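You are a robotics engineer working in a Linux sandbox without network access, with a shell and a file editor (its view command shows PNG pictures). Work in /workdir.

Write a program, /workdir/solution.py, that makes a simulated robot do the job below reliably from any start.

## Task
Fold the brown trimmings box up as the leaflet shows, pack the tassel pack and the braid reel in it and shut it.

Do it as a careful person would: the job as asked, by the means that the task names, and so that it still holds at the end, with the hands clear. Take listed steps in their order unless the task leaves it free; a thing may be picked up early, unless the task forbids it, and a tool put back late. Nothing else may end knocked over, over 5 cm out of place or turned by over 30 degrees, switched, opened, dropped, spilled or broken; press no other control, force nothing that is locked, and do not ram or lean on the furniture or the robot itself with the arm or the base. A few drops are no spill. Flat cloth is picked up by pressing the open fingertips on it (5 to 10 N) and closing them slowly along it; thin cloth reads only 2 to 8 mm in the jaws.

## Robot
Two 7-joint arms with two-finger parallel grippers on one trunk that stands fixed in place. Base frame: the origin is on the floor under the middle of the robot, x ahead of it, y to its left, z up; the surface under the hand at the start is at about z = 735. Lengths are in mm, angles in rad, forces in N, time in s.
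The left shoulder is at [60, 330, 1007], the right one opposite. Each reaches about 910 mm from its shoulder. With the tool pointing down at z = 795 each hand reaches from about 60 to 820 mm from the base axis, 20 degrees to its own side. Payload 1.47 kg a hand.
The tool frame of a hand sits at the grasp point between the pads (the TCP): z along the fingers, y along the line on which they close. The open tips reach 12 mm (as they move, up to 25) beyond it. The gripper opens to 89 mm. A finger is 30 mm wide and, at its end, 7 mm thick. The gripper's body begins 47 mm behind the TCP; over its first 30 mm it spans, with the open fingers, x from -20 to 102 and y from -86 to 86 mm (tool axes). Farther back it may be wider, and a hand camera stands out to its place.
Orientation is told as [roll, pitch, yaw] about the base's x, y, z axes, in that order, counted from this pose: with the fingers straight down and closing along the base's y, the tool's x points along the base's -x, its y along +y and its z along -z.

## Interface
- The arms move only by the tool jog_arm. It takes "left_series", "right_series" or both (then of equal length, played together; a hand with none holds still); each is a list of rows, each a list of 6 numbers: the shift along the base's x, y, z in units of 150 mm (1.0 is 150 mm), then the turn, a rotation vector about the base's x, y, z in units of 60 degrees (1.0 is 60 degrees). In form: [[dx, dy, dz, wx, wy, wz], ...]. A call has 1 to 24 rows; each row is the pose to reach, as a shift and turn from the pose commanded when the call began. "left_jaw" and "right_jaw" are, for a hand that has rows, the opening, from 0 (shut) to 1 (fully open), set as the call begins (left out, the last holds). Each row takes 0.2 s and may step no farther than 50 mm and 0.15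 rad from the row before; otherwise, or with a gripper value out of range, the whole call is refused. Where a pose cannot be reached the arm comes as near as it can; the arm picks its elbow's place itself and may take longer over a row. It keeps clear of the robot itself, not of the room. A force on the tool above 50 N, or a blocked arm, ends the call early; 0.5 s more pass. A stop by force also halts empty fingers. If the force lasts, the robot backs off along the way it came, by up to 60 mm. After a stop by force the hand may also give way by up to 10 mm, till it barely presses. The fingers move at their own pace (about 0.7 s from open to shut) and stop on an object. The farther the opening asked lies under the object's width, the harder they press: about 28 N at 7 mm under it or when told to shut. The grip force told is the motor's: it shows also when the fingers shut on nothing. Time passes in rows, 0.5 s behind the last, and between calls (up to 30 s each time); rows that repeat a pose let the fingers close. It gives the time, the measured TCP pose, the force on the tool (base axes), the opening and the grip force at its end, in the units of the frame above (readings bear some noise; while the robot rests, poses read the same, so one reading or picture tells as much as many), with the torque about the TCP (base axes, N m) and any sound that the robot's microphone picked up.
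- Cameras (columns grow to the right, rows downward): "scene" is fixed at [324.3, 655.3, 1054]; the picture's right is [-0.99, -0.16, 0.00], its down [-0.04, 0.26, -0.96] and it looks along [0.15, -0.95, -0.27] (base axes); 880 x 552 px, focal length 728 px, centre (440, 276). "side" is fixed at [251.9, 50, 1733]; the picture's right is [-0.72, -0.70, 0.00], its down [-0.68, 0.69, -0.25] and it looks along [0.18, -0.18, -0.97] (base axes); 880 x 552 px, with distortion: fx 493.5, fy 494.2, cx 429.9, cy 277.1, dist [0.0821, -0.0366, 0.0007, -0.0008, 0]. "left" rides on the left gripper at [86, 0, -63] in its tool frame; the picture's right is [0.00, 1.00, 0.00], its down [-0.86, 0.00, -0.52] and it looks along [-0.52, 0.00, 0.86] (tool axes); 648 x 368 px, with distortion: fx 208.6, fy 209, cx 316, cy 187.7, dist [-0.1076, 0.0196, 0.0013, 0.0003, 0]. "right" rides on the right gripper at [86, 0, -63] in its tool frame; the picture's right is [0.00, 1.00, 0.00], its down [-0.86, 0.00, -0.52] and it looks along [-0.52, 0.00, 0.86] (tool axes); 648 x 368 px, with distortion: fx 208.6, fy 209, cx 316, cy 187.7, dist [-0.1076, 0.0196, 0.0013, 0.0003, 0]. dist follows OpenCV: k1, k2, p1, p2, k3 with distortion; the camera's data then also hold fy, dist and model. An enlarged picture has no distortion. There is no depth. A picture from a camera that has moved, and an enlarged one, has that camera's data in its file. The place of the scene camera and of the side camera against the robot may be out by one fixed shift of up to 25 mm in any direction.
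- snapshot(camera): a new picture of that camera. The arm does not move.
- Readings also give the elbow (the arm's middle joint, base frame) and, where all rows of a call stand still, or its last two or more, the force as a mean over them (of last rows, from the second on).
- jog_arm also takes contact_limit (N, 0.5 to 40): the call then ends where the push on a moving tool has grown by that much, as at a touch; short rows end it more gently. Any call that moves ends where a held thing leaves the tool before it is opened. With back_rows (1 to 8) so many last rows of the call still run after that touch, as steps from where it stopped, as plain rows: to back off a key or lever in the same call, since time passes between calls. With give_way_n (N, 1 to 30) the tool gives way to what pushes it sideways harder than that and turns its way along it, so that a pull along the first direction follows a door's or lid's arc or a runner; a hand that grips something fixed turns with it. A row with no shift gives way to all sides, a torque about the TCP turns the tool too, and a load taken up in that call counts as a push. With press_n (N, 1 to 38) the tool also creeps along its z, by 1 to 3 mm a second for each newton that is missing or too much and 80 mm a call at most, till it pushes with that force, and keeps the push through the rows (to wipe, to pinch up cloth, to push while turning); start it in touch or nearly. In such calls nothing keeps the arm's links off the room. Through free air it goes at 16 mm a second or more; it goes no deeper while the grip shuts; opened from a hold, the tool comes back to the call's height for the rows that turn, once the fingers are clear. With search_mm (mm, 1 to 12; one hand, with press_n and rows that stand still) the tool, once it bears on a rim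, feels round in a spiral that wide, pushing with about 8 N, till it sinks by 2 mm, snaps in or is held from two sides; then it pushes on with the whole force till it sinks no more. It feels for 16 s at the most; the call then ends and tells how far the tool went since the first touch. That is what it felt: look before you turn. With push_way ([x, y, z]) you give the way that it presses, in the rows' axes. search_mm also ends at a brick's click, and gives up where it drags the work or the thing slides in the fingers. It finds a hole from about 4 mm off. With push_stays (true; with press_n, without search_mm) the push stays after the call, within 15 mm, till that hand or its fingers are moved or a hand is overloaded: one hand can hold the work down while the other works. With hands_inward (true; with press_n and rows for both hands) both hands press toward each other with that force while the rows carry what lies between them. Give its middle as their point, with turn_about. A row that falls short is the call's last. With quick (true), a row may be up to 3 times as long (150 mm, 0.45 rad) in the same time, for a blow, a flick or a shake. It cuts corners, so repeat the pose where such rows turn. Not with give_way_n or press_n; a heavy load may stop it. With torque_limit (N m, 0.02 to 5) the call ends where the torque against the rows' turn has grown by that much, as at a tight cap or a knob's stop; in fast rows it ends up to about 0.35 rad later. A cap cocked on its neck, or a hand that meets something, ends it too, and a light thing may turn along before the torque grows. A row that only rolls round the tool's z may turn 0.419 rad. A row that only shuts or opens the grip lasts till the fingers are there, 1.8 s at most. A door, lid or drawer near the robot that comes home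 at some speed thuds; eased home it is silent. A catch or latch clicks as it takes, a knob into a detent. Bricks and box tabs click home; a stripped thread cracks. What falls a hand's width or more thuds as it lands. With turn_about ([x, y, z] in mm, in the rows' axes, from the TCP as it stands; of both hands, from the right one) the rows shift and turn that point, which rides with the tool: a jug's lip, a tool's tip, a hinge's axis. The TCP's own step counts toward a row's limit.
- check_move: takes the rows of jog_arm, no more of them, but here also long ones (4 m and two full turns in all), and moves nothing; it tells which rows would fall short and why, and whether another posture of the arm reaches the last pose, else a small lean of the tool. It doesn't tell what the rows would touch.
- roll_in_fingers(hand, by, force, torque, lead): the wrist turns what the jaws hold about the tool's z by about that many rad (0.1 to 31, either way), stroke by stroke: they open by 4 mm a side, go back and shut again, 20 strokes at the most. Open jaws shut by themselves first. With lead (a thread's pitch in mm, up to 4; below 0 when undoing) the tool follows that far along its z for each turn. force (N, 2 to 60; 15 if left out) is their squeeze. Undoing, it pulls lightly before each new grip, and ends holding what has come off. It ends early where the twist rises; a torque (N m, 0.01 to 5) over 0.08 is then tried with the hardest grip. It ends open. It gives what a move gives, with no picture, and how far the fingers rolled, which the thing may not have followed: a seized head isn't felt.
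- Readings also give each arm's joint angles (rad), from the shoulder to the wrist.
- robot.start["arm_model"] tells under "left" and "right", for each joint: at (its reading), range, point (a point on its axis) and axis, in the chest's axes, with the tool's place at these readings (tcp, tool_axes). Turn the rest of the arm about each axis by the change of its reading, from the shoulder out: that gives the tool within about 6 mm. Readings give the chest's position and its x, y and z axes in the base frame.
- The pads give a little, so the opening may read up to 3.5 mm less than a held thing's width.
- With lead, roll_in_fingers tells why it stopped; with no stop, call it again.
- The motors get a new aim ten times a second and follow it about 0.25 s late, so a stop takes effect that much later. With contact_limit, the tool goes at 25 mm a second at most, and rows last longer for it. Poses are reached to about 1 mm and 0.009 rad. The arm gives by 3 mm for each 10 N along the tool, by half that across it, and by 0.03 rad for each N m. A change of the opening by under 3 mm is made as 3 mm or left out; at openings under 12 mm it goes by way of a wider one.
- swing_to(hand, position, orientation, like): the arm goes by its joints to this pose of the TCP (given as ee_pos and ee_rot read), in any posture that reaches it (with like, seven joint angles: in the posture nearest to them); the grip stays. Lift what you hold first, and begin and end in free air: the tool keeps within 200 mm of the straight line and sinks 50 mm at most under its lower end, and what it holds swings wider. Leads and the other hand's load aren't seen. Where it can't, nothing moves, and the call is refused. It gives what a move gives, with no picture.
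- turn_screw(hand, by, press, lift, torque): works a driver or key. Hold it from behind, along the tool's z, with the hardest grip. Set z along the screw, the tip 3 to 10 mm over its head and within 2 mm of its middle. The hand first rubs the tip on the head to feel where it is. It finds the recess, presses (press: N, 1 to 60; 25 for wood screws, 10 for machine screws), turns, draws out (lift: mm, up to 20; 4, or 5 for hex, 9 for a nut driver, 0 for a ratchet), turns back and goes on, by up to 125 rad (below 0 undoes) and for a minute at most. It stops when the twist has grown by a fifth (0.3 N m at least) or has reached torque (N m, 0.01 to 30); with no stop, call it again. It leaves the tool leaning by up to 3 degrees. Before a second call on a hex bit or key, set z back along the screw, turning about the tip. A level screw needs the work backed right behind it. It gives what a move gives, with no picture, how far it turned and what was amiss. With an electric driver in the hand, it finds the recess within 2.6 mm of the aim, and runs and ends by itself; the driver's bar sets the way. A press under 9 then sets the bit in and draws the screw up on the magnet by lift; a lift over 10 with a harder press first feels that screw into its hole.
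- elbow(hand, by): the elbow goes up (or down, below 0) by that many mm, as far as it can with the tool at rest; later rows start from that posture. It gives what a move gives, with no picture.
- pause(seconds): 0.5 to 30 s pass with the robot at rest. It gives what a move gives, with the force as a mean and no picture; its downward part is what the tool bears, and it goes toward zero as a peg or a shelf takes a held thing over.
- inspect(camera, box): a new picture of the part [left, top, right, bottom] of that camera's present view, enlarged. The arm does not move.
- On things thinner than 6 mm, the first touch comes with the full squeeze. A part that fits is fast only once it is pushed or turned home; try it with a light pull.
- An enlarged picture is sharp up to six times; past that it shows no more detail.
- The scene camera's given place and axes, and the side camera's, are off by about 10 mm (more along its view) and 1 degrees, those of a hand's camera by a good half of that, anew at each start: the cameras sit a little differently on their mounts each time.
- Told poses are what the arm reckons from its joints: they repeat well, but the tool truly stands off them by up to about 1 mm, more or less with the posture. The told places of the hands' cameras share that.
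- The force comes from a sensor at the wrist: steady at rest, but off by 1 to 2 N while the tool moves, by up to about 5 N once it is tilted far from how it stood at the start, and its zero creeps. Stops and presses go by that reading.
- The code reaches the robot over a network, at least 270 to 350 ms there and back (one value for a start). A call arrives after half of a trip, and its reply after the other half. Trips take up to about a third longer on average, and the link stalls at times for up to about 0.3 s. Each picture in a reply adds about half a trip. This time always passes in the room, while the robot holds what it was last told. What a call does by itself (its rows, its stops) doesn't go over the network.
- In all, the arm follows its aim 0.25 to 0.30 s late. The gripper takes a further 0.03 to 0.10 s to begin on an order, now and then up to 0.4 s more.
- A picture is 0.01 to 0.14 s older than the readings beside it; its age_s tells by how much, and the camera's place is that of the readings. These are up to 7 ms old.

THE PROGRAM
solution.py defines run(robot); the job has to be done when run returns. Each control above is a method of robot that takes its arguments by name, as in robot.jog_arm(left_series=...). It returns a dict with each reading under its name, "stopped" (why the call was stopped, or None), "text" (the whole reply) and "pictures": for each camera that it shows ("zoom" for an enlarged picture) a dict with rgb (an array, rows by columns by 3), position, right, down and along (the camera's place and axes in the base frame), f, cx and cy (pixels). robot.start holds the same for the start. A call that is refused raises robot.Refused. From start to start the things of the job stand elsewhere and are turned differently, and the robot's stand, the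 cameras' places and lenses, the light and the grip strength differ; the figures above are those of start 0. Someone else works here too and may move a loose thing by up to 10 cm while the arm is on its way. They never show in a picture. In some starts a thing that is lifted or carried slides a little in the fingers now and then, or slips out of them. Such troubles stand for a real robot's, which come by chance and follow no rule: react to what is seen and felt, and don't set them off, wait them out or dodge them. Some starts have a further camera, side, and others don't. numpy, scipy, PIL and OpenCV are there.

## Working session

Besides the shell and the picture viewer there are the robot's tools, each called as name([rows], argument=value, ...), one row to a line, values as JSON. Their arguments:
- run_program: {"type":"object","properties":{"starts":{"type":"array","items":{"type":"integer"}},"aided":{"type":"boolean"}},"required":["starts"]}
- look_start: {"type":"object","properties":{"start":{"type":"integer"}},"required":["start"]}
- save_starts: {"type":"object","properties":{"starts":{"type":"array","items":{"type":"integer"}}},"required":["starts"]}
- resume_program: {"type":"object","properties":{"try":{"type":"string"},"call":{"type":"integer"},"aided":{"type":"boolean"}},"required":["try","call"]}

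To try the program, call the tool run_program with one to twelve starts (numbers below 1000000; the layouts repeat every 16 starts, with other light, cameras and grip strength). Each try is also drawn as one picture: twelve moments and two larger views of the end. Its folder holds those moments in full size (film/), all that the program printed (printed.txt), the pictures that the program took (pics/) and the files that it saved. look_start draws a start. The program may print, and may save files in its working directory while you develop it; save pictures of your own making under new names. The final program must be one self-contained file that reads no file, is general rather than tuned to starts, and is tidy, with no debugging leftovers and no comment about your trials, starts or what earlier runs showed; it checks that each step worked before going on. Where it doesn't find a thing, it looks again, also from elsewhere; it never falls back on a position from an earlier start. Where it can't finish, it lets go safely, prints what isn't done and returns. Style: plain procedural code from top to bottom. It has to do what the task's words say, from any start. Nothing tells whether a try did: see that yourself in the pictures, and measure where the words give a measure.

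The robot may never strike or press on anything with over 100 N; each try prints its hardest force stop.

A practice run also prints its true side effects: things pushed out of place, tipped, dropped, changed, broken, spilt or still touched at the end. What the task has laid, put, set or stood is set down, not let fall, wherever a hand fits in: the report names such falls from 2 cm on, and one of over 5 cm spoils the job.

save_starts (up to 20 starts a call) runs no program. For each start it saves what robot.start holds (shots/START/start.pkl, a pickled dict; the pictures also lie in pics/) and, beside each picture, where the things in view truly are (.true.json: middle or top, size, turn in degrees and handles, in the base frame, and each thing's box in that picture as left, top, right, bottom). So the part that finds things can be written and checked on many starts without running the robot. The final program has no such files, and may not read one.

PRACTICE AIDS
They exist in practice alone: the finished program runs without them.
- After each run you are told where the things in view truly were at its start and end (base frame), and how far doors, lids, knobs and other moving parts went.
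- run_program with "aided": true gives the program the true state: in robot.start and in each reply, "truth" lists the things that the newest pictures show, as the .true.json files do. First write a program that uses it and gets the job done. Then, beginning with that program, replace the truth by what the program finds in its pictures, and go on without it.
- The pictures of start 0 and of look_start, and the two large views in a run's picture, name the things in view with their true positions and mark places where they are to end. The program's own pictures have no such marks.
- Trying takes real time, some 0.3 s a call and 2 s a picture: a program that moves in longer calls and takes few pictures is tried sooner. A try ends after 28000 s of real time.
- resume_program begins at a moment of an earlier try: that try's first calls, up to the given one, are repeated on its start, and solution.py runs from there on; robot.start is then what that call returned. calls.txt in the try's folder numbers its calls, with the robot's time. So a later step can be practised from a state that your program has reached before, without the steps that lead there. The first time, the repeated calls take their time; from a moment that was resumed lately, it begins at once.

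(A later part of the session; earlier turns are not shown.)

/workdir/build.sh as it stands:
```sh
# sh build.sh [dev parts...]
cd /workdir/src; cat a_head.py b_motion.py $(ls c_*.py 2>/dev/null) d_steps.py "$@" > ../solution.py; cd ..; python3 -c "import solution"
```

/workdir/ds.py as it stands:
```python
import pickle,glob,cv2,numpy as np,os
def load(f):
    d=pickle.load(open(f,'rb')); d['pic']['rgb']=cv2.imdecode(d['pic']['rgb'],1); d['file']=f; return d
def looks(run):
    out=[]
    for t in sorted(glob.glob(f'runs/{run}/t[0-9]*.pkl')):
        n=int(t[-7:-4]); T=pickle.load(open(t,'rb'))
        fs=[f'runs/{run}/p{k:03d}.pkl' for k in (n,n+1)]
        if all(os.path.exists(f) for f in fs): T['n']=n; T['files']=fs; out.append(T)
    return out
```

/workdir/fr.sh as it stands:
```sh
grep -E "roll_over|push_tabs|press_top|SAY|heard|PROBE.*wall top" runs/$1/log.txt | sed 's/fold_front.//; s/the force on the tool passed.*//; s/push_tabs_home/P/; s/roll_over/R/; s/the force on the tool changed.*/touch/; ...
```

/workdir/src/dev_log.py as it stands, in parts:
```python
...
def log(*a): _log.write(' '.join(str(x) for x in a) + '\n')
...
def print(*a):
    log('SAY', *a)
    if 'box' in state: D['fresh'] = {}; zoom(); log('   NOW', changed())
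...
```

run_program(starts=[52,55,58,59,60,61], aided=true)

```text
start 52: the program ran to its end; ended at 512 s after 236 calls; force stops 0; side effects: none; picture: runs/036_start52/film.png
truly, at the start (base frame, mm): brown trimmings box middle [386.0, -117.0, 736.0], turned -167.0 degrees; tassel pack middle [429.0, 203.0, 752.0], turned -153.0 degrees; brown trimmings box inside top [386.0, -119.0, 738.0], turned -167.0 degrees; braid reel middle [394.0, 291.0, 752.0], turned -169.0 degrees; brown trimmings box back wall middle [410.0, -218.0, 736.0], turned to -0.0 degrees (shut 90.0, open 0.0); brown trimmings box left side middle [502.0, -90.0, 736.0], turned to -0.0 degrees (shut 90.0, open 0.0); brown trimmings box left back ear middle [525.0, -190.0, 736.0], turned to 0.0 degrees (shut 90.0, open 0.0); brown trimmings box front wall middle [362.0, -15.0, 736.0], turned to -0.0 degrees (shut 90.0, open 0.0); brown trimmings box lid middle [432.0, -315.0, 736.0], turned to 0.0 degrees (shut 90.0, open 0.0); brown trimmings box left front ear middle [478.0, 10.0, 736.0], turned to -0.0 degrees (shut 90.0, open 0.0); brown trimmings box right side middle [270.0, -144.0, 736.0], turned to -0.0 degrees (shut 90.0, open 0.0); brown trimmings box right back ear middle [294.0, -244.0, 736.0], turned to 0.0 degrees (shut 90.0, open 0.0); brown trimmings box left lid wing middle [538.0, -293.0, 736.0], turned to 0.0 degrees (shut 90.0, open 0.0); brown trimmings box wall top middle [355.0, 15.0, 736.0], turned to -0.0 degrees (shut 90.0, open 0.0); trimmings board middle [412.0, 245.0, 739.0], turned -159.0 degrees; brown trimmings box inner wall middle [348.0, 44.0, 736.0], turned to -0.0 degrees (shut 90.0, open 0.0)
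truly, at the end (base frame, mm): brown trimmings box middle [420.0, -121.0, 736.0], turned -180.0 degrees; tassel pack middle [429.0, 203.0, 752.0], turned -153.0 degrees; brown trimmings box inside top [420.0, -123.0, 738.0], turned -180.0 degrees; braid reel middle [394.0, 291.0, 752.0], turned -169.0 degrees; brown trimmings box right front ear middle [356.0, -45.0, 765.0], turned to 84.5 degrees (shut 90.0, open 0.0); brown trimmings box right side middle [327.0, -121.0, 764.0], turned to 87.9 degrees (shut 90.0, open 0.0); brown trimmings box front wall middle [419.0, -17.0, 737.0], turned to 1.6 degrees (shut 90.0, open 0.0); brown trimmings box right back ear middle [356.0, -200.0, 765.0], turned to 78.6 degrees (shut 90.0, open 0.0); brown trimmings box wall top middle [419.0, 14.0, 738.0], turned to -0.8 degrees (shut 90.0, open 0.0); brown trimmings box lid middle [421.0, -324.0, 737.0], turned to -0.0 degrees (shut 90.0, open 0.0); brown trimmings box left back ear middle [484.0, -200.0, 765.0], turned to 78.3 degrees (shut 90.0, open 0.0); brown trimmings box left front ear middle [483.0, -44.0, 765.0], turned to 82.6 degrees (shut 90.0, open 0.0); brown trimmings box inner wall middle [419.0, 45.0, 738.0], turned to -1.0 degrees (shut 90.0, open 0.0); brown trimmings box back wall middle [420.0, -225.0, 737.0], turned to 0.0 degrees (shut 90.0, open 0.0); brown trimmings box right lid wing middle [313.0, -328.0, 737.0], turned to 0.0 degrees (shut 90.0, open 0.0); brown trimmings box lid flap middle [421.0, -419.0, 737.0], turned to 0.0 degrees (shut 90.0, open 0.0)
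truly, parts that move: brown trimmings box back wall turns from 90 (shut) to 0 (open) degrees: -0 at the start, -0.1 to 0.2 on the way, 0 at the end; brown trimmings box left side turns from 90 (shut) to 0 (open) degrees: -0 at the start, -0 to 147.3 on the way, 87.9 at the end; brown trimmings box left back ear turns from 90 (shut) to 0 (open) degrees: 0 at the start, -29.2 to 134.4 on the way, 78.3 at the end; brown trimmings box front wall turns from 90 (shut) to 0 (open) degrees: -0 at the start, -0 to 1.6 on the way, 1.6 at the end; brown trimmings box lid turns from 90 (shut) to 0 (open) degrees: 0 at the start, -0.2 to 0 on the way, -0 at the end; brown trimmings box left front ear turns from 90 (shut) to 0 (open) degrees: -0 at the start, -29.3 to 142.3 on the way, 82.6 at the end; brown trimmings box right side turns from 90 (shut) to 0 (open) degrees: -0 at the start, -0 to 147.1 on the way, 87.9 at the end; brown trimmings box right back ear turns from 90 (shut) to 0 (open) degrees: 0 at the start, -28 to 135.2 on the way, 78.6 at the end

start 55: the program ran to its end; ended at 856 s after 358 calls; force stops 1, the hardest at 50 N; side effects: none; picture: runs/036_start55/film.png
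truly, at the start (base frame, mm): brown trimmings box middle [475.0, -208.0, 736.0], turned -169.0 degrees; tassel pack middle [471.0, 204.0, 752.0], turned -91.0 degrees; brown trimmings box inside top [475.0, -209.0, 738.0], turned -169.0 degrees; braid reel middle [377.0, 216.0, 752.0], turned -107.0 degrees; trimmings board middle [426.0, 210.0, 739.0], turned -97.0 degrees; brown trimmings box right side middle [358.0, -229.0, 736.0], turned to -0.0 degrees (shut 90.0, open 0.0); brown trimmings box inner wall middle [445.0, -45.0, 736.0], turned to -0.0 degrees (shut 90.0, open 0.0); brown trimmings box right front ear middle [339.0, -129.0, 736.0], turned to -0.0 degrees (shut 90.0, open 0.0); brown trimmings box front wall middle [456.0, -105.0, 736.0], turned to -0.0 degrees (shut 90.0, open 0.0); brown trimmings box right back ear middle [377.0, -330.0, 736.0], turned to 0.0 degrees (shut 90.0, open 0.0); brown trimmings box back wall middle [494.0, -310.0, 736.0], turned to -0.0 degrees (shut 90.0, open 0.0); brown trimmings box wall top middle [450.0, -75.0, 736.0], turned to -0.0 degrees (shut 90.0, open 0.0); brown trimmings box left side middle [592.0, -186.0, 736.0], turned to -0.0 degrees (shut 90.0, open 0.0); brown trimmings box left front ear middle [573.0, -85.0, 736.0], turned to -0.0 degrees (shut 90.0, open 0.0); brown trimmings box left back ear middle [611.0, -287.0, 736.0], turned to 0.0 degrees (shut 90.0, open 0.0); brown trimmings box right lid wing middle [406.0, -431.0, 736.0], turned to 0.0 degrees (shut 90.0, open 0.0)
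truly, at the end (base frame, mm): brown trimmings box middle [477.0, -118.0, 736.0], turned -177.0 degrees; tassel pack middle [481.0, -156.0, 746.0], turned -177.0 degrees; brown trimmings box inside top [477.0, -119.0, 738.0], turned -177.0 degrees; braid reel middle [477.0, -89.0, 746.0], turned -103.0 degrees; brown trimmings box wall top middle [473.0, -44.0, 792.0], turned to 86.2 degrees (shut 90.0, open 0.0); brown trimmings box right front ear middle [411.0, -48.0, 764.0], turned to 89.6 degrees (shut 90.0, open 0.0); brown trimmings box front wall middle [473.0, -41.0, 764.0], turned to 89.5 degrees (shut 90.0, open 0.0); brown trimmings box inner wall middle [474.0, -48.0, 765.0], turned to 93.0 degrees (shut 90.0, open 0.0); brown trimmings box lid flap middle [474.0, -53.0, 765.0], turned to 86.1 degrees (shut 90.0, open 0.0); brown trimmings box lid middle [478.0, -125.0, 790.0], turned to 93.7 degrees (shut 90.0, open 0.0); brown trimmings box right lid wing middle [391.0, -126.0, 768.0], turned to 91.4 degrees (shut 90.0, open 0.0); brown trimmings box right side middle [386.0, -122.0, 764.0], turned to 89.6 degrees (shut 90.0, open 0.0); brown trimmings box back wall middle [481.0, -195.0, 764.0], turned to 87.8 degrees (shut 90.0, open 0.0); brown trimmings box right back ear middle [419.0, -194.0, 764.0], turned to 89.5 degrees (shut 90.0, open 0.0); brown trimmings box left front ear middle [536.0, -41.0, 764.0], turned to 89.6 degrees (shut 90.0, open 0.0); brown trimmings box left back ear middle [543.0, -188.0, 764.0], turned to 89.5 degrees (shut 90.0, open 0.0)
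truly, parts that move: brown trimmings box right side turns from 90 (shut) to 0 (open) degrees: -0 at the start, -0 to 147 on the way, 89.6 at the end; brown trimmings box inner wall turns from 90 (shut) to 0 (open) degrees: -0 at the start, -1.5 to 107.6 on the way, 93 at the end; brown trimmings box right front ear turns from 90 (shut) to 0 (open) degrees: -0 at the start, -28.5 to 143.9 on the way, 89.6 at the end; brown trimmings box front wall turns from 90 (shut) to 0 (open) degrees: -0 at the start, -0 to 90.6 on the way, 89.5 at the end; brown trimmings box right back ear turns from 90 (shut) to 0 (open) degrees: 0 at the start, -28.4 to 133 on the way, 89.5 at the end; brown trimmings box back wall turns from 90 (shut) to 0 (open) degrees: -0 at the start, -0.1 to 87.8 on the way, 87.8 at the end; brown trimmings box wall top turns from 90 (shut) to 0 (open) degrees: -0 at the start, -1 to 96.3 on the way, 86.2 at the end; brown trimmings box left side turns from 90 (shut) to 0 (open) degrees: -0 at the start, -0 to 148 on the way, 88.7 at the end

start 58: the program ran to its end; ended at 790 s after 350 calls; force stops 0; side effects: none; picture: runs/036_start58/film.png
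truly, at the start (base frame, mm): brown trimmings box middle [417.0, -112.0, 736.0], turned -172.0 degrees; tassel pack middle [462.0, 311.0, 752.0], turned 28.0 degrees; brown trimmings box inside top [417.0, -113.0, 738.0], turned -172.0 degrees; braid reel middle [497.0, 223.0, 752.0], turned 12.0 degrees; trimmings board middle [479.0, 269.0, 739.0], turned 22.0 degrees; brown trimmings box inner wall middle [393.0, 52.0, 736.0], turned to -0.0 degrees (shut 90.0, open 0.0); brown trimmings box back wall middle [432.0, -215.0, 736.0], turned to -0.0 degrees (shut 90.0, open 0.0); brown trimmings box left side middle [535.0, -95.0, 736.0], turned to -0.0 degrees (shut 90.0, open 0.0); brown trimmings box wall top middle [398.0, 22.0, 736.0], turned to -0.0 degrees (shut 90.0, open 0.0); brown trimmings box front wall middle [402.0, -9.0, 736.0], turned to -0.0 degrees (shut 90.0, open 0.0); brown trimmings box left back ear middle [549.0, -196.0, 736.0], turned to 0.0 degrees (shut 90.0, open 0.0); brown trimmings box left front ear middle [520.0, 7.0, 736.0], turned to -0.0 degrees (shut 90.0, open 0.0); brown trimmings box right side middle [299.0, -129.0, 736.0], turned to -0.0 degrees (shut 90.0, open 0.0); brown trimmings box right back ear middle [314.0, -230.0, 736.0], turned to 0.0 degrees (shut 90.0, open 0.0); brown trimmings box lid middle [446.0, -313.0, 736.0], turned to 0.0 degrees (shut 90.0, open 0.0); brown trimmings box right front ear middle [284.0, -27.0, 736.0], turned to -0.0 degrees (shut 90.0, open 0.0)
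truly, at the end (base frame, mm): brown trimmings box middle [438.0, -108.0, 736.0], turned 180.0 degrees; tassel pack middle [440.0, -148.0, 746.0], turned 0.0 degrees; brown trimmings box inside top [438.0, -110.0, 738.0], turned 180.0 degrees; braid reel middle [440.0, -79.0, 746.0], turned 7.0 degrees; brown trimmings box wall top middle [438.0, -35.0, 792.0], turned to 84.8 degrees (shut 90.0, open 0.0); brown trimmings box right front ear middle [376.0, -34.0, 764.0], turned to 89.6 degrees (shut 90.0, open 0.0); brown trimmings box right lid wing middle [351.0, -112.0, 769.0], turned to 91.2 degrees (shut 90.0, open 0.0); brown trimmings box lid flap middle [438.0, -43.0, 766.0], turned to 86.6 degrees (shut 90.0, open 0.0); brown trimmings box front wall middle [438.0, -31.0, 764.0], turned to 89.5 degrees (shut 90.0, open 0.0); brown trimmings box inner wall middle [438.0, -38.0, 765.0], turned to 94.5 degrees (shut 90.0, open 0.0); brown trimmings box lid middle [438.0, -115.0, 790.0], turned to 93.2 degrees (shut 90.0, open 0.0); brown trimmings box right side middle [346.0, -107.0, 764.0], turned to 89.5 degrees (shut 90.0, open 0.0); brown trimmings box back wall middle [437.0, -186.0, 764.0], turned to 87.8 degrees (shut 90.0, open 0.0); brown trimmings box left front ear middle [501.0, -35.0, 764.0], turned to 89.6 degrees (shut 90.0, open 0.0); brown trimmings box left back ear middle [500.0, -182.0, 764.0], turned to 89.5 degrees (shut 90.0, open 0.0); brown trimmings box left lid wing middle [525.0, -113.0, 769.0], turned to 89.6 degrees (shut 90.0, open 0.0)
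truly, parts that move: brown trimmings box inner wall turns from 90 (shut) to 0 (open) degrees: -0 at the start, -0.9 to 107.3 on the way, 94.5 at the end; brown trimmings box back wall turns from 90 (shut) to 0 (open) degrees: -0 at the start, -0.1 to 90.4 on the way, 87.8 at the end; brown trimmings box left side turns from 90 (shut) to 0 (open) degrees: -0 at the start, -0 to 147 on the way, 88.9 at the end; brown trimmings box wall top turns from 90 (shut) to 0 (open) degrees: -0 at the start, -1.1 to 96.3 on the way, 84.8 at the end; brown trimmings box front wall turns from 90 (shut) to 0 (open) degrees: -0 at the start, -0 to 90.6 on the way, 89.5 at the end; brown trimmings box left back ear turns from 90 (shut) to 0 (open) degrees: 0 at the start, -28 to 135.5 on the way, 89.5 at the end; brown trimmings box left front ear turns from 90 (shut) to 0 (open) degrees: -0 at the start, -28.1 to 143.2 on the way, 89.6 at the end; brown trimmings box right side turns from 90 (shut) to 0 (open) degrees: -0 at the start, -0 to 147 on the way, 89.5 at the end

start 59: the program ran to its end; ended at 791 s after 348 calls; force stops 0; side effects: none; picture: runs/036_start59/film.png
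truly, at the start (base frame, mm): brown trimmings box middle [377.0, -192.0, 736.0], turned 167.0 degrees; tassel pack middle [440.0, 131.0, 752.0], turned 135.0 degrees; brown trimmings box inside top [376.0, -193.0, 738.0], turned 167.0 degrees; braid reel middle [514.0, 191.0, 752.0], turned 119.0 degrees; trimmings board middle [476.0, 159.0, 739.0], turned 129.0 degrees; brown trimmings box left side middle [493.0, -219.0, 736.0], turned to -0.0 degrees (shut 90.0, open 0.0); brown trimmings box front wall middle [400.0, -90.0, 736.0], turned to -0.0 degrees (shut 90.0, open 0.0); brown trimmings box left front ear middle [516.0, -119.0, 736.0], turned to -0.0 degrees (shut 90.0, open 0.0); brown trimmings box back wall middle [353.0, -293.0, 736.0], turned to -0.0 degrees (shut 90.0, open 0.0); brown trimmings box wall top middle [408.0, -60.0, 736.0], turned to -0.0 degrees (shut 90.0, open 0.0); brown trimmings box left back ear middle [469.0, -319.0, 736.0], turned to 0.0 degrees (shut 90.0, open 0.0); brown trimmings box inner wall middle [414.0, -30.0, 736.0], turned to -0.0 degrees (shut 90.0, open 0.0); brown trimmings box right side middle [261.0, -164.0, 736.0], turned to -0.0 degrees (shut 90.0, open 0.0); brown trimmings box right front ear middle [284.0, -65.0, 736.0], turned to -0.0 degrees (shut 90.0, open 0.0); brown trimmings box right back ear middle [237.0, -264.0, 736.0], turned to 0.0 degrees (shut 90.0, open 0.0); brown trimmings box lid middle [330.0, -389.0, 736.0], turned to -0.0 degrees (shut 90.0, open 0.0)
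truly, at the end (base frame, mm): brown trimmings box middle [416.0, -163.0, 736.0], turned 179.0 degrees; tassel pack middle [414.0, -203.0, 746.0], turned 179.0 degrees; brown trimmings box inside top [416.0, -165.0, 738.0], turned 179.0 degrees; braid reel middle [417.0, -137.0, 746.0], turned 118.0 degrees; brown trimmings box wall top middle [417.0, -90.0, 792.0], turned to 84.8 degrees (shut 90.0, open 0.0); brown trimmings box right front ear middle [355.0, -89.0, 764.0], turned to 89.6 degrees (shut 90.0, open 0.0); brown trimmings box front wall middle [417.0, -86.0, 764.0], turned to 89.5 degrees (shut 90.0, open 0.0); brown trimmings box inner wall middle [417.0, -93.0, 765.0], turned to 94.4 degrees (shut 90.0, open 0.0); brown trimmings box right lid wing middle [330.0, -166.0, 768.0], turned to 92.2 degrees (shut 90.0, open 0.0); brown trimmings box lid flap middle [417.0, -98.0, 765.0], turned to 86.1 degrees (shut 90.0, open 0.0); brown trimmings box lid middle [416.0, -170.0, 790.0], turned to 93.8 degrees (shut 90.0, open 0.0); brown trimmings box right side middle [325.0, -162.0, 764.0], turned to 89.6 degrees (shut 90.0, open 0.0); brown trimmings box back wall middle [415.0, -241.0, 764.0], turned to 87.8 degrees (shut 90.0, open 0.0); brown trimmings box right back ear middle [353.0, -236.0, 764.0], turned to 89.5 degrees (shut 90.0, open 0.0); brown trimmings box left front ear middle [480.0, -90.0, 764.0], turned to 89.6 degrees (shut 90.0, open 0.0); brown trimmings box left back ear middle [478.0, -237.0, 764.0], turned to 89.6 degrees (shut 90.0, open 0.0)
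truly, parts that move: brown trimmings box left side turns from 90 (shut) to 0 (open) degrees: -0 at the start, -0 to 148.5 on the way, 88.9 at the end; brown trimmings box front wall turns from 90 (shut) to 0 (open) degrees: -0 at the start, -0 to 90.6 on the way, 89.5 at the end; brown trimmings box left front ear turns from 90 (shut) to 0 (open) degrees: -0 at the start, -34.5 to 144.5 on the way, 89.6 at the end; brown trimmings box back wall turns from 90 (shut) to 0 (open) degrees: -0 at the start, -0.1 to 90.4 on the way, 87.8 at the end; brown trimmings box wall top turns from 90 (shut) to 0 (open) degrees: -0 at the start, -0 to 96.4 on the way, 84.8 at the end; brown trimmings box left back ear turns from 90 (shut) to 0 (open) degrees: 0 at the start, -34.5 to 135.7 on the way, 89.6 at the end; brown trimmings box inner wall turns from 90 (shut) to 0 (open) degrees: -0 at the start, -0.2 to 109.4 on the way, 94.4 at the end; brown trimmings box right side turns from 90 (shut) to 0 (open) degrees: -0 at the start, -0 to 146.8 on the way, 89.6 at the end

start 60: the program ran to its end; ended at 747 s after 314 calls; force stops 0; side effects: none; picture: runs/036_start60/film.png
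truly, at the start (base frame, mm): brown trimmings box middle [491.0, -186.0, 736.0], turned 179.0 degrees; tassel pack middle [487.0, 220.0, 752.0], turned 155.0 degrees; brown trimmings box inside top [491.0, -187.0, 738.0], turned 179.0 degrees; braid reel middle [536.0, 301.0, 752.0], turned 139.0 degrees; brown trimmings box left side middle [610.0, -189.0, 736.0], turned to -0.0 degrees (shut 90.0, open 0.0); trimmings board middle [510.0, 259.0, 739.0], turned 149.0 degrees; brown trimmings box left back ear middle [607.0, -291.0, 736.0], turned to 0.0 degrees (shut 90.0, open 0.0); brown trimmings box back wall middle [488.0, -290.0, 736.0], turned to -0.0 degrees (shut 90.0, open 0.0); box folding leaflet middle [811.0, -205.0, 868.0], turned -94.0 degrees; brown trimmings box left front ear middle [613.0, -86.0, 736.0], turned to -0.0 degrees (shut 90.0, open 0.0); brown trimmings box left lid wing middle [594.0, -395.0, 736.0], turned to 0.0 degrees (shut 90.0, open 0.0); brown trimmings box front wall middle [494.0, -81.0, 736.0], turned to -0.0 degrees (shut 90.0, open 0.0); brown trimmings box lid middle [486.0, -389.0, 736.0], turned to 0.0 degrees (shut 90.0, open 0.0); brown trimmings box wall top middle [494.0, -50.0, 736.0], turned to -0.0 degrees (shut 90.0, open 0.0); brown trimmings box right side middle [372.0, -183.0, 736.0], turned to -0.0 degrees (shut 90.0, open 0.0); brown trimmings box right back ear middle [370.0, -285.0, 736.0], turned to 0.0 degrees (shut 90.0, open 0.0)
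truly, at the end (base frame, mm): brown trimmings box middle [483.0, -108.0, 736.0], turned -179.0 degrees; tassel pack middle [481.0, -146.0, 746.0], turned -180.0 degrees; brown trimmings box inside top [483.0, -109.0, 738.0], turned -179.0 degrees; braid reel middle [482.0, -81.0, 746.0], turned 139.0 degrees; brown trimmings box wall top middle [482.0, -34.0, 792.0], turned to 84.6 degrees (shut 90.0, open 0.0); brown trimmings box right front ear middle [420.0, -35.0, 764.0], turned to 89.6 degrees (shut 90.0, open 0.0); brown trimmings box right lid wing middle [397.0, -113.0, 769.0], turned to 91.9 degrees (shut 90.0, open 0.0); brown trimmings box front wall middle [482.0, -31.0, 764.0], turned to 89.5 degrees (shut 90.0, open 0.0); brown trimmings box inner wall middle [482.0, -38.0, 765.0], turned to 94.6 degrees (shut 90.0, open 0.0); brown trimmings box lid flap middle [482.0, -42.0, 765.0], turned to 86.4 degrees (shut 90.0, open 0.0); brown trimmings box lid middle [483.0, -115.0, 790.0], turned to 93.5 degrees (shut 90.0, open 0.0); brown trimmings box right side middle [391.0, -109.0, 764.0], turned to 89.5 degrees (shut 90.0, open 0.0); brown trimmings box back wall middle [484.0, -185.0, 764.0], turned to 87.8 degrees (shut 90.0, open 0.0); brown trimmings box right back ear middle [421.0, -182.0, 764.0], turned to 89.5 degrees (shut 90.0, open 0.0); brown trimmings box left front ear middle [544.0, -33.0, 764.0], turned to 89.6 degrees (shut 90.0, open 0.0); brown trimmings box left back ear middle [546.0, -180.0, 764.0], turned to 89.5 degrees (shut 90.0, open 0.0)
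truly, parts that move: brown trimmings box left side turns from 90 (shut) to 0 (open) degrees: -0 at the start, -0 to 151.2 on the way, 88.8 at the end; brown trimmings box left back ear turns from 90 (shut) to 0 (open) degrees: 0 at the start, -45.5 to 135.8 on the way, 89.5 at the end; brown trimmings box back wall turns from 90 (shut) to 0 (open) degrees: -0 at the start, -0.1 to 90.4 on the way, 87.8 at the end; brown trimmings box left front ear turns from 90 (shut) to 0 (open) degrees: -0 at the start, -45.5 to 141.8 on the way, 89.6 at the end; brown trimmings box left lid wing turns from 90 (shut) to 0 (open) degrees: 0 at the start, 0 to 156.5 on the way, 91.6 at the end; brown trimmings box front wall turns from 90 (shut) to 0 (open) degrees: -0 at the start, -0 to 90.6 on the way, 89.5 at the end; brown trimmings box lid turns from 90 (shut) to 0 (open) degrees: 0 at the start, -0.3 to 93.5 on the way, 93.5 at the end; brown trimmings box wall top turns from 90 (shut) to 0 (open) degrees: -0 at the start, -0.5 to 96.1 on the way, 84.6 at the end

start 61: the program ran to its end; ended at 753 s after 327 calls; force stops 0; side effects: none; picture: runs/036_start61/film.png
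truly, at the start (base frame, mm): brown trimmings box middle [352.0, -225.0, 736.0], turned 173.0 degrees; tassel pack middle [342.0, 115.0, 752.0], turned 160.0 degrees; brown trimmings box inside top [352.0, -226.0, 738.0], turned 173.0 degrees; braid reel middle [383.0, 200.0, 752.0], turned 144.0 degrees; trimmings board middle [361.0, 155.0, 739.0], turned 154.0 degrees; brown trimmings box back wall middle [339.0, -328.0, 736.0], turned to -0.0 degrees (shut 90.0, open 0.0); brown trimmings box left side middle [470.0, -240.0, 736.0], turned to -0.0 degrees (shut 90.0, open 0.0); brown trimmings box left back ear middle [457.0, -341.0, 736.0], turned to 0.0 degrees (shut 90.0, open 0.0); brown trimmings box inner wall middle [373.0, -60.0, 736.0], turned to -0.0 degrees (shut 90.0, open 0.0); brown trimmings box front wall middle [365.0, -121.0, 736.0], turned to -0.0 degrees (shut 90.0, open 0.0); brown trimmings box right side middle [234.0, -210.0, 736.0], turned to -0.0 degrees (shut 90.0, open 0.0); brown trimmings box wall top middle [369.0, -91.0, 736.0], turned to -0.0 degrees (shut 90.0, open 0.0); brown trimmings box left front ear middle [483.0, -138.0, 736.0], turned to -0.0 degrees (shut 90.0, open 0.0); brown trimmings box right back ear middle [221.0, -312.0, 736.0], turned to 0.0 degrees (shut 90.0, open 0.0); brown trimmings box lid middle [327.0, -426.0, 736.0], turned to 0.0 degrees (shut 90.0, open 0.0); brown trimmings box left lid wing middle [433.0, -443.0, 736.0], turned to 0.0 degrees (shut 90.0, open 0.0)
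truly, at the end (base frame, mm): brown trimmings box middle [402.0, -173.0, 736.0], turned 179.0 degrees; tassel pack middle [401.0, -211.0, 746.0], turned 178.0 degrees; brown trimmings box inside top [402.0, -175.0, 738.0], turned 179.0 degrees; braid reel middle [402.0, -145.0, 746.0], turned 144.0 degrees; brown trimmings box wall top middle [404.0, -100.0, 792.0], turned to 85.0 degrees (shut 90.0, open 0.0); brown trimmings box right front ear middle [341.0, -99.0, 764.0], turned to 89.6 degrees (shut 90.0, open 0.0); brown trimmings box right lid wing middle [316.0, -176.0, 769.0], turned to 91.8 degrees (shut 90.0, open 0.0); brown trimmings box lid flap middle [404.0, -108.0, 766.0], turned to 86.6 degrees (shut 90.0, open 0.0); brown trimmings box front wall middle [404.0, -97.0, 764.0], turned to 89.5 degrees (shut 90.0, open 0.0); brown trimmings box inner wall middle [404.0, -104.0, 765.0], turned to 94.2 degrees (shut 90.0, open 0.0); brown trimmings box lid middle [402.0, -181.0, 790.0], turned to 93.2 degrees (shut 90.0, open 0.0); brown trimmings box right side middle [311.0, -172.0, 764.0], turned to 89.4 degrees (shut 90.0, open 0.0); brown trimmings box back wall middle [401.0, -251.0, 764.0], turned to 87.8 degrees (shut 90.0, open 0.0); brown trimmings box right back ear middle [338.0, -246.0, 764.0], turned to 89.5 degrees (shut 90.0, open 0.0); brown trimmings box left back ear middle [463.0, -248.0, 764.0], turned to 89.5 degrees (shut 90.0, open 0.0); brown trimmings box left front ear middle [466.0, -101.0, 764.0], turned to 89.6 degrees (shut 90.0, open 0.0)
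truly, parts that move: brown trimmings box back wall turns from 90 (shut) to 0 (open) degrees: -0 at the start, -0.4 to 90.4 on the way, 87.8 at the end; brown trimmings box left side turns from 90 (shut) to 0 (open) degrees: -0 at the start, -0 to 150.5 on the way, 88.9 at the end; brown trimmings box left back ear turns from 90 (shut) to 0 (open) degrees: 0 at the start, -42.7 to 134.7 on the way, 89.5 at the end; brown trimmings box inner wall turns from 90 (shut) to 0 (open) degrees: -0 at the start, -0.2 to 109.3 on the way, 94.2 at the end; brown trimmings box front wall turns from 90 (shut) to 0 (open) degrees: -0 at the start, -0 to 90.5 on the way, 89.5 at the end; brown trimmings box right side turns from 90 (shut) to 0 (open) degrees: -0 at the start, -0 to 147.8 on the way, 89.4 at the end; brown trimmings box wall top turns from 90 (shut) to 0 (open) degrees: -0 at the start, -0.5 to 96.2 on the way, 85 at the end; brown trimmings box left front ear turns from 90 (shut) to 0 (open) degrees: -0 at the start, -42.8 to 142.2 on the way, 89.6 at the end
```

```bash
cd /workdir
cat > lk.sh <<'E'
grep -E "LOOK|SAY|THING|EXC|Error|REFUSED" runs/$1/log.txt | sed 's/LOOK//;s/cpu [0-9]*//;s/ \[[^]]*\] fit/ fit/;s/  */ /g; s/ wall//g;s/far /f./g;s/near /n./g;s/back ear/be/g;s/front ear/fe/g;s/the force on the tool passed.*/50N/' | cut -c1-${2:-120}
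E
for s in 52 55 58; do echo == $s; sh lk.sh 036_start$s; done
```

```text
== 52
 THING tassel pack [428. 203. 27.] ([429.0, 203.0, 752.0], -153.0) 
 THING braid reel [391. 294. 0.] ([394.0, 291.0, 752.0], -169.0) 1.68
 survey = [ 384.8 -116.9 13.3] ERR [-1. -0.1 -0. ] [ 1. -2.7 12.8 0.1 -0.1 -0.5] [-3.8 2.1 6.1 -0.1 -0.4 -0.5]
 37 fit 279 f.side=89 ERR [-1.2 -0.3 0.1] 
 51 fit 282 ERR [-0.8 -0.1 -0. ] 
 72 fit 216 n.side=90 ERR [-0.8 0. -0.2] 
 85 fit 256 f.be=78 ERR [-0.7 -0.2 0. ] 
 98 fit 279 n.be=79 ERR [-0.9 -0.2 -0.1] 
 113 fit 267 f.fe=82 ERR [-0.8 -0.1 0.2] 
 129 fit 265 n.fe=85 ERR [-0.7 -0.2 0.2] 
 146 fit 251 front=11 top=9 inner=6 ERR [-0.6 -0.4 -0.1] front:11/1 top:9/-1 inner:6/-1
SAY inner: its inner half slipped off the fingers
 163 fit 256 front=9 top=10 inner=7 ERR [-1.1 -0.1 0.2] front:9/1 top:10/-1 inner:7/-1
SAY inner: its inner half slipped off the fingers
 180 fit 259 front=8 top=10 inner=7 ERR [-1. -0.1 0. ] front:8/2 top:10/-1 inner:7/-1
SAY inner: its inner half slipped off the fingers
 197 fit 252 front=7 top=10 inner=7 ERR [-0.8 -0.6 -0.1] front:7/2 top:10/-1 inner:7/-1
SAY inner: its inner half slipped off the fingers
 214 fit 265 front=6 top=11 inner=8 ERR [-1.2 -0.3 -0.1] front:6/2 top:11/-1 inner:8/-1
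SAY inner: its inner half slipped off the fingers
 231 fit 266 front=5 top=11 inner=8 ERR [-0.9 -0.5 -0.1] top:11/-1 inner:8/-1
SAY Stopped, as the inner will not go to its place. Not done: inner, n.wing, f.wing, flap, back, tassel pack, braid reel
== 55
 THING tassel pack [470. 202. 88.] ([471.0, 204.0, 752.0], -91.0) 
 THING braid reel [373. 215. 0.] ([377.0, 216.0, 752.0], -107.0) 1.79
 survey = [ 473.3 -208.6 10.7] ERR [-1.7 -1. 0.2] [-1.6 -0.8 0.5 0.5 -0.1 -0.5] [-2.3 -1.2 10.6 -0.1 0.1 0.2]
 34 fit 279 f.side=88 ERR [-1.2 -0.9 0.4] 
 48 fit 282 ERR [-0.8 -1. 0.5] 
 69 fit 245 n.side=88 ERR [-0.8 -0.8 0.4] 
 82 fit 261 f.be=78 ERR [-0.4 -1.1 0.4] 
 95 fit 266 n.be=78 ERR [-0.9 -1.1 0.2] 
 110 fit 269 f.fe=83 ERR [-1. -1.1 0.3] 
 125 fit 264 n.fe=84 ERR [-1.2 -1. 0.3] 
 142 fit 244 front=18 top=0 inner=0 ERR [-0.1 -0.5 0.2] front:18/6
SAY inner: its inner half slipped off the fingers
 159 fit 256 front=16 top=73 inner=50 ERR [-0.4 -0.9 0.4] front:16/7 top:73/4 inner:50/-1
SAY inner: a move was stopped: stopped in row 4 (right hand): 50N
 174 fit 274 front=3 top=9 inner=6 ERR [-0.6 -1. 0.2] inner:6/1
 187 fit 282 ERR [-0.8 -0.7 0.4] inner:6/1
 211 fit 268 front=89 top=84 inner=94 ERR [-0.4 -0.7 0.3] 
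 230 fit 241 n.wing=92 ERR [-0.6 -1.2 0.1] 
 251 fit 265 f.wing=93 ERR [-0.6 -1.3 -0. ] top:77/83 inner:89/97
 272 fit 278 flap=57 ERR [-0.3 -1.3 0.3] top:77/83 inner:89/97
 287 fit 254 back=39 lid=9 flap=46 ERR [ 0.6 -0.5 0.3] inner:89/103 back:39/29 lid:9/22 flap:46/40
 THING tassel pack [470. 202. 90.] ([471.0, 204.0, 752.0], -91.0) 
 THING tassel pack [471. 202. 88.] ([471.0, 204.0, 752.0], -91.0) 
 307 fit 213 back=38 ERR [ 0.6 -1.6 0.5] inner:90/103 back:38/29 lid:9/22 flap:45/40 n.wing:99/94
 THING tassel pack [ 478. -157. 0.] ([478.0, -155.0, 746.0], -179.0) 
 THING braid reel [378. 213. 0.] ([379.0, 216.0, 752.0], -107.0) 1.84
 THING braid reel [378. 211. 0.] ([379.0, 216.0, 752.0], -107.0) 1.73
 330 fit 226 back=39 ERR [ 0.4 -1.6 0.4] inner:90/103 back:39/29 lid:9/22 n.wing:101/94
 THING braid reel [475. -90. 0.] ([476.0, -90.0, 746.0], -105.0) 1.79
 356 fit 208 back=88 lid=93 flap=86 ERR [-0.7 -1.5 0.2] front:97/90 top:77/86 n.wing:101/91
SAY The box is folded, packed and shut.
== 58
 THING tassel pack [461. 309. 28.] ([462.0, 311.0, 752.0], 28.0) 
 THING braid reel [496. 223. 0.] ([497.0, 223.0, 752.0], 12.0) 1.94
 survey = [ 416.4 -112.9 8.4] ERR [-0.4 -0.9 0.2] [ 1.8 6.7 14.9 -0.2 0.1 0. ] [-0.3 -6.3 -3.5 0.1 -0.5 0.2]
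 36 fit 245 f.side=90 ERR [-0.6 -0.8 0.3] 
 50 fit 253 ERR [-0.4 -1.2 0.6] 
 71 fit 209 n.side=88 ERR [-0.5 -0.8 0.5] 
 84 fit 206 f.be=78 ERR [-0.9 -1. 0.4] 
 97 fit 224 n.be=78 ERR [-0.6 -1.1 0.4] 
 112 fit 252 f.fe=85 ERR [-0.5 -0.9 0.3] 
 128 fit 247 n.fe=85 ERR [-0.7 -1.4 0.3] 
 144 fit 226 front=0 top=9 inner=6 ERR [-0.6 -1.5 0.5] top:9/-1 inner:6/-1
 160 fit 223 front=0 top=9 inner=6 ERR [-0.5 -1.2 0.2] top:9/-1 inner:6/-0
 177 fit 260 front=12 top=6 inner=4 ERR [-0.2 -1.2 0.3] front:12/16 top:6/-0
 201 fit 249 front=89 top=85 inner=94 ERR [-0.1 -1.1 0.3] 
 221 fit 246 n.wing=92 ERR [ 0.1 -1.3 0.2] 
 242 fit 212 f.wing=96 ERR [ 0.7 -1. 0.1] f.wing:96/92
 263 fit 219 flap=56 ERR [ 0.3 -0.4 0.3] 
 279 fit 235 back=28 lid=16 flap=49 ERR [ 0.9 -1.6 0.1] top:86/78 inner:95/101 flap:49/45
 THING tassel pack [461. 309. 28.] ([462.0, 311.0, 752.0], 28.0) 
 THING tassel pack [461. 309. 28.] ([462.0, 311.0, 752.0], 28.0) 
 299 fit 261 back=28 ERR [ 1.2 -1.7 0.1] top:86/78 inner:96/101
 THING tassel pack [ 443. -150. 0.] ([441.0, -148.0, 746.0], 0.0) 
 THING braid reel [497. 220. 0.] ([497.0, 223.0, 752.0], 12.0) 1.94
 THING braid reel [497. 219. 0.] ([497.0, 223.0, 752.0], 12.0) 1.86
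 322 fit 265 back=28 ERR [ 1. -1.5 0.1] top:86/78 inner:96/101
 THING braid reel [440. -80. 0.] ([441.0, -81.0, 746.0], 8.0) 1.91
 348 fit 235 back=88 lid=93 flap=86 ERR [ 0. -1.5 0.2] 
SAY The box is folded, packed and shut.
```

```bash
cd /workdir; for s in 52 58 59 60 61; do echo == $s; grep -E "raise_front/lift_edge|LOOK.*front wall=" runs/036_start$s/log.txt | sed 's/raise_front.lift_edge//;s/head pan.*//;s/LOOK.*front wall=\([-0-9]*\).*/=> \1/' | awk '{a[NR]=$0} /=>/{if(a[NR-1]!~/=>/){print a[NR-2]; print a[NR-1],$0}}' | cut -c1-130; done
```

```text
== 52
[140] 298s : L[0.1,206.6,1.1] F[-1,10,5] R[-0.3,-41.1,2.5] F[1,-5,24] 
[141] 303s : L[-0.0,150.8,93.3] F[0,0,0] R[-0.4,-40.7,2.5] F[0,-5,24]     => 11
== 58
[138] 298s : L[-0.1,207.5,0.1] F[-1,8,5] R[-1.2,-40.4,2.7] F[-1,-5,25] 
[139] 304s : L[0.2,152.1,92.1] F[0,0,0] R[-1.2,-41.1,2.7] F[-1,-5,26]     => 0
[154] 331s : L[-0.4,208.1,0.3] F[-1,8,3] R[-0.1,-41.2,3.0] F[1,-5,24] 
[155] 337s : L[-0.6,151.9,92.4] F[0,0,0] R[-0.1,-42.2,3.0] F[1,-5,24]     => 0
[171] 366s : L[0.4,207.9,0.2] F[1,9,4] R[-0.8,-41.2,3.0] F[0,-6,25] 
[172] 371s : L[0.1,152.2,94.4] F[0,3,3] R[-0.8,-42.1,2.9] F[0,-6,25]     => 12
== 59
[139] 301s : L[1.1,206.5,0.8] F[0,10,5] R[0.3,-40.7,3.4] F[1,-6,25] 
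[140] 307s : L[1.5,153.1,95.0] F[-1,5,4] R[0.2,-40.3,3.4] F[1,-6,25]     => 9
[157] 337s : L[0.8,202.6,0.6] F[-1,10,4] R[-0.0,-41.2,3.5] F[2,-8,22] 
[158] 343s : L[0.4,151.4,94.3] F[0,2,0] R[-0.1,-36.8,3.6] F[1,-8,22]     => 16
== 60
[137] 313s : L[0.5,206.1,0.5] F[0,8,2] R[-1.3,-41.2,3.5] F[0,-6,25] 
[138] 319s : L[0.3,152.8,94.8] F[0,4,3] R[-1.3,-40.4,3.5] F[0,-5,25]     => 14
== 61
[137] 306s : L[0.5,205.8,0.8] F[0,8,4] R[-0.3,-41.2,3.8] F[2,-5,24] 
[138] 311s : L[0.5,153.5,95.1] F[1,4,2] R[-0.3,-39.9,3.8] F[1,-5,25]     => 15
```

```bash
cd /workdir; for s in 52 55 59; do echo == $s; grep -E "raise_front/lift_edge|LOOK.*front wall=" runs/036_start$s/log.txt | head -7| sed 's/raise_front.lift_edge//;s/head pan.*//' | cut -c1-170; done; python3 - <<'E'
import glob,re
from ds import *
for f in sorted(glob.glob('runs/03[2-6]_*/log.txt')):
    L=open(f).read().split('\n'); out=[]
    for i,l in enumerate(L):
        if 'raise_front/lift_edge' in l and 'lift_edge' not in L[i+1]:
            g=lambda s:re.search(r'L\[(.*?)\] F\[(.*?)\]',s).groups()
            n=int(l[1:l.index(']')]); T=[t for t in looks(f.split('/')[1]) if t['n']>n][0]['angles']
            out.append(f"{g(L[i-1])[0].split(',',1)[1]} F{g(L[i-1])[1]}>{g(l)[1]} ={T['front wall']},{T['wall top']}")
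    print(f[5:8]+f[14:16],' | '.join(out))
E
```

```text
== 52
[137] 293s : L[0.1,212.0,5.3] F[0,0,1] R[-0.3,-41.1,2.5] F[1,-5,24] 
[139] 296s : L[0.1,206.6,1.0] F[0,6,7] R[-0.3,-41.1,2.5] F[1,-5,24] 
[140] 298s : L[0.1,206.6,1.1] F[-1,10,5] R[-0.3,-41.1,2.5] F[1,-5,24] 
[141] 303s : L[-0.0,150.8,93.3] F[0,0,0] R[-0.4,-40.7,2.5] F[0,-5,24] 
   LOOK 146 [ 422.  -116.3    0.1] fit 251 cpu 2 front wall=11 wall top=9 inner wall=6 ERR [-0.6 -0.4 -0.1] front wall:11/1 wall top:9/-1 inner wall:6/-1
   LOOK 163 [ 421.1 -117.1    0.2] fit 256 cpu 2 front wall=9 wall top=10 inner wall=7 ERR [-1.1 -0.1  0.2] front wall:9/1 wall top:10/-1 inner wall:7/-1
   LOOK 180 [ 420.4 -118.3    0.2] fit 259 cpu 2 front wall=8 wall top=10 inner wall=7 ERR [-1.  -0.1  0. ] front wall:8/2 wall top:10/-1 inner wall:7/-1
== 55
[133] 307s : L[0.2,211.4,4.9] F[0,0,-1] R[-0.7,-42.0,3.5] F[2,-5,23] 
[135] 311s : L[0.0,206.6,0.6] F[-3,7,5] R[-0.8,-41.9,3.5] F[2,-5,23] 
[136] 312s : L[-0.0,206.5,0.7] F[-1,8,3] R[-0.8,-41.9,3.5] F[2,-5,23] 
[137] 318s : L[-0.5,151.4,93.0] F[0,0,-1] R[-0.8,-41.4,3.5] F[2,-5,24] 
   LOOK 142 [ 476.5 -122.9    0.6] fit 244 cpu 2 front wall=18 wall top=0 inner wall=0 ERR [-0.1 -0.5  0.2] front wall:18/6
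   LOOK 159 [ 476.5 -124.2    0.4] fit 256 cpu 2 front wall=16 wall top=73 inner wall=50 ERR [-0.4 -0.9  0.4] front wall:16/7 wall top:73/4 inner wall:50/-1
   LOOK 174 [ 478.1 -151.6    0.6] fit 274 cpu 2 front wall=3 wall top=9 inner wall=6 ERR [-0.6 -1.   0.2] inner wall:6/1
== 59
[136] 296s : L[-0.4,211.8,5.7] F[0,0,0] R[0.3,-40.8,3.4] F[1,-6,25] 
[138] 300s : L[1.0,206.6,0.7] F[0,8,7] R[0.3,-40.7,3.4] F[1,-6,24] 
[139] 301s : L[1.1,206.5,0.8] F[0,10,5] R[0.3,-40.7,3.4] F[1,-6,25] 
[140] 307s : L[1.5,153.1,95.0] F[-1,5,4] R[0.2,-40.3,3.4] F[1,-6,25] 
   LOOK 145 [ 415.4 -197.1    0.1] fit 298 cpu 2 front wall=9 wall top=8 inner wall=5 ERR [-0.3  0.2 -0.3] front wall:9/15 wall top:8/1 inner wall:5/-0
[153] 331s : L[0.0,211.8,5.0] F[0,0,0] R[0.1,-41.5,3.5] F[2,-8,23] 
[155] 335s : L[0.9,203.6,0.6] F[0,3,5] R[0.1,-41.3,3.5] F[2,-8,22] 
03217 
03221 
03230 
03231 
03319 206.4,0.8 F-1,7,3>0,4,2 =8.2,0.3 | 205.5,0.8 F1,7,3>0,0,-1 =13.8,1.2
03338 206.3,0.8 F0,8,3>0,5,3 =8.6,-0.9 | 205.2,0.8 F0,10,4>1,2,-1 =15.2,0.1
03346 206.7,1.0 F0,8,3>1,6,3 =7.1,1.6 | 205.6,0.5 F-1,8,4>0,2,-1 =13.3,2.9
03347 206.6,1.5 F-1,9,4>-1,4,2 =7.7,1.2 | 205.3,1.5 F0,9,4>0,1,-1 =13.5,2.1
03418 206.3,0.7 F0,9,4>0,4,4 =14.4,1.9
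03424 206.6,1.0 F0,9,4>1,4,2 =14.1,2.8
03435 206.5,0.4 F0,8,4>0,4,3 =15.2,-0.6
03437 206.3,0.6 F-1,8,4>-1,4,4 =15.3,-0.4
03518 206.2,0.7 F-1,8,6>0,5,4 =14.4,-0.6
03524 206.5,0.9 F1,7,2>-1,4,3 =15.9,-0.4
03535 206.5,0.4 F-1,8,4>-1,4,4 =15.6,-0.4
03537 206.5,0.7 F1,8,2>0,0,0 =6.8,-1.6 | 205.9,0.6 F-1,9,4>0,2,1 =20.2,0.2
03652 206.6,1.1 F-1,10,5>0,0,0 =1.3,-1.0
03655 206.5,0.7 F-1,8,3>0,0,-1 =5.7,-1.0
03658 207.5,0.1 F-1,8,5>0,0,0 =1.0,-1.1 | 208.1,0.3 F-1,8,3>0,0,0 =1.5,-0.8 | 207.9,0.2 F1,9,4>0,3,3 =16.3,-0.2
03659 206.5,0.8 F0,10,5>-1,5,4 =14.9,1.4 | 202.6,0.6 F-1,10,4>0,2,0 =21.8,2.3
03660 206.1,0.5 F0,8,2>0,4,3 =15.2,-0.5
03661 205.8,0.8 F0,8,4>1,4,2 =15.4,-0.5
```

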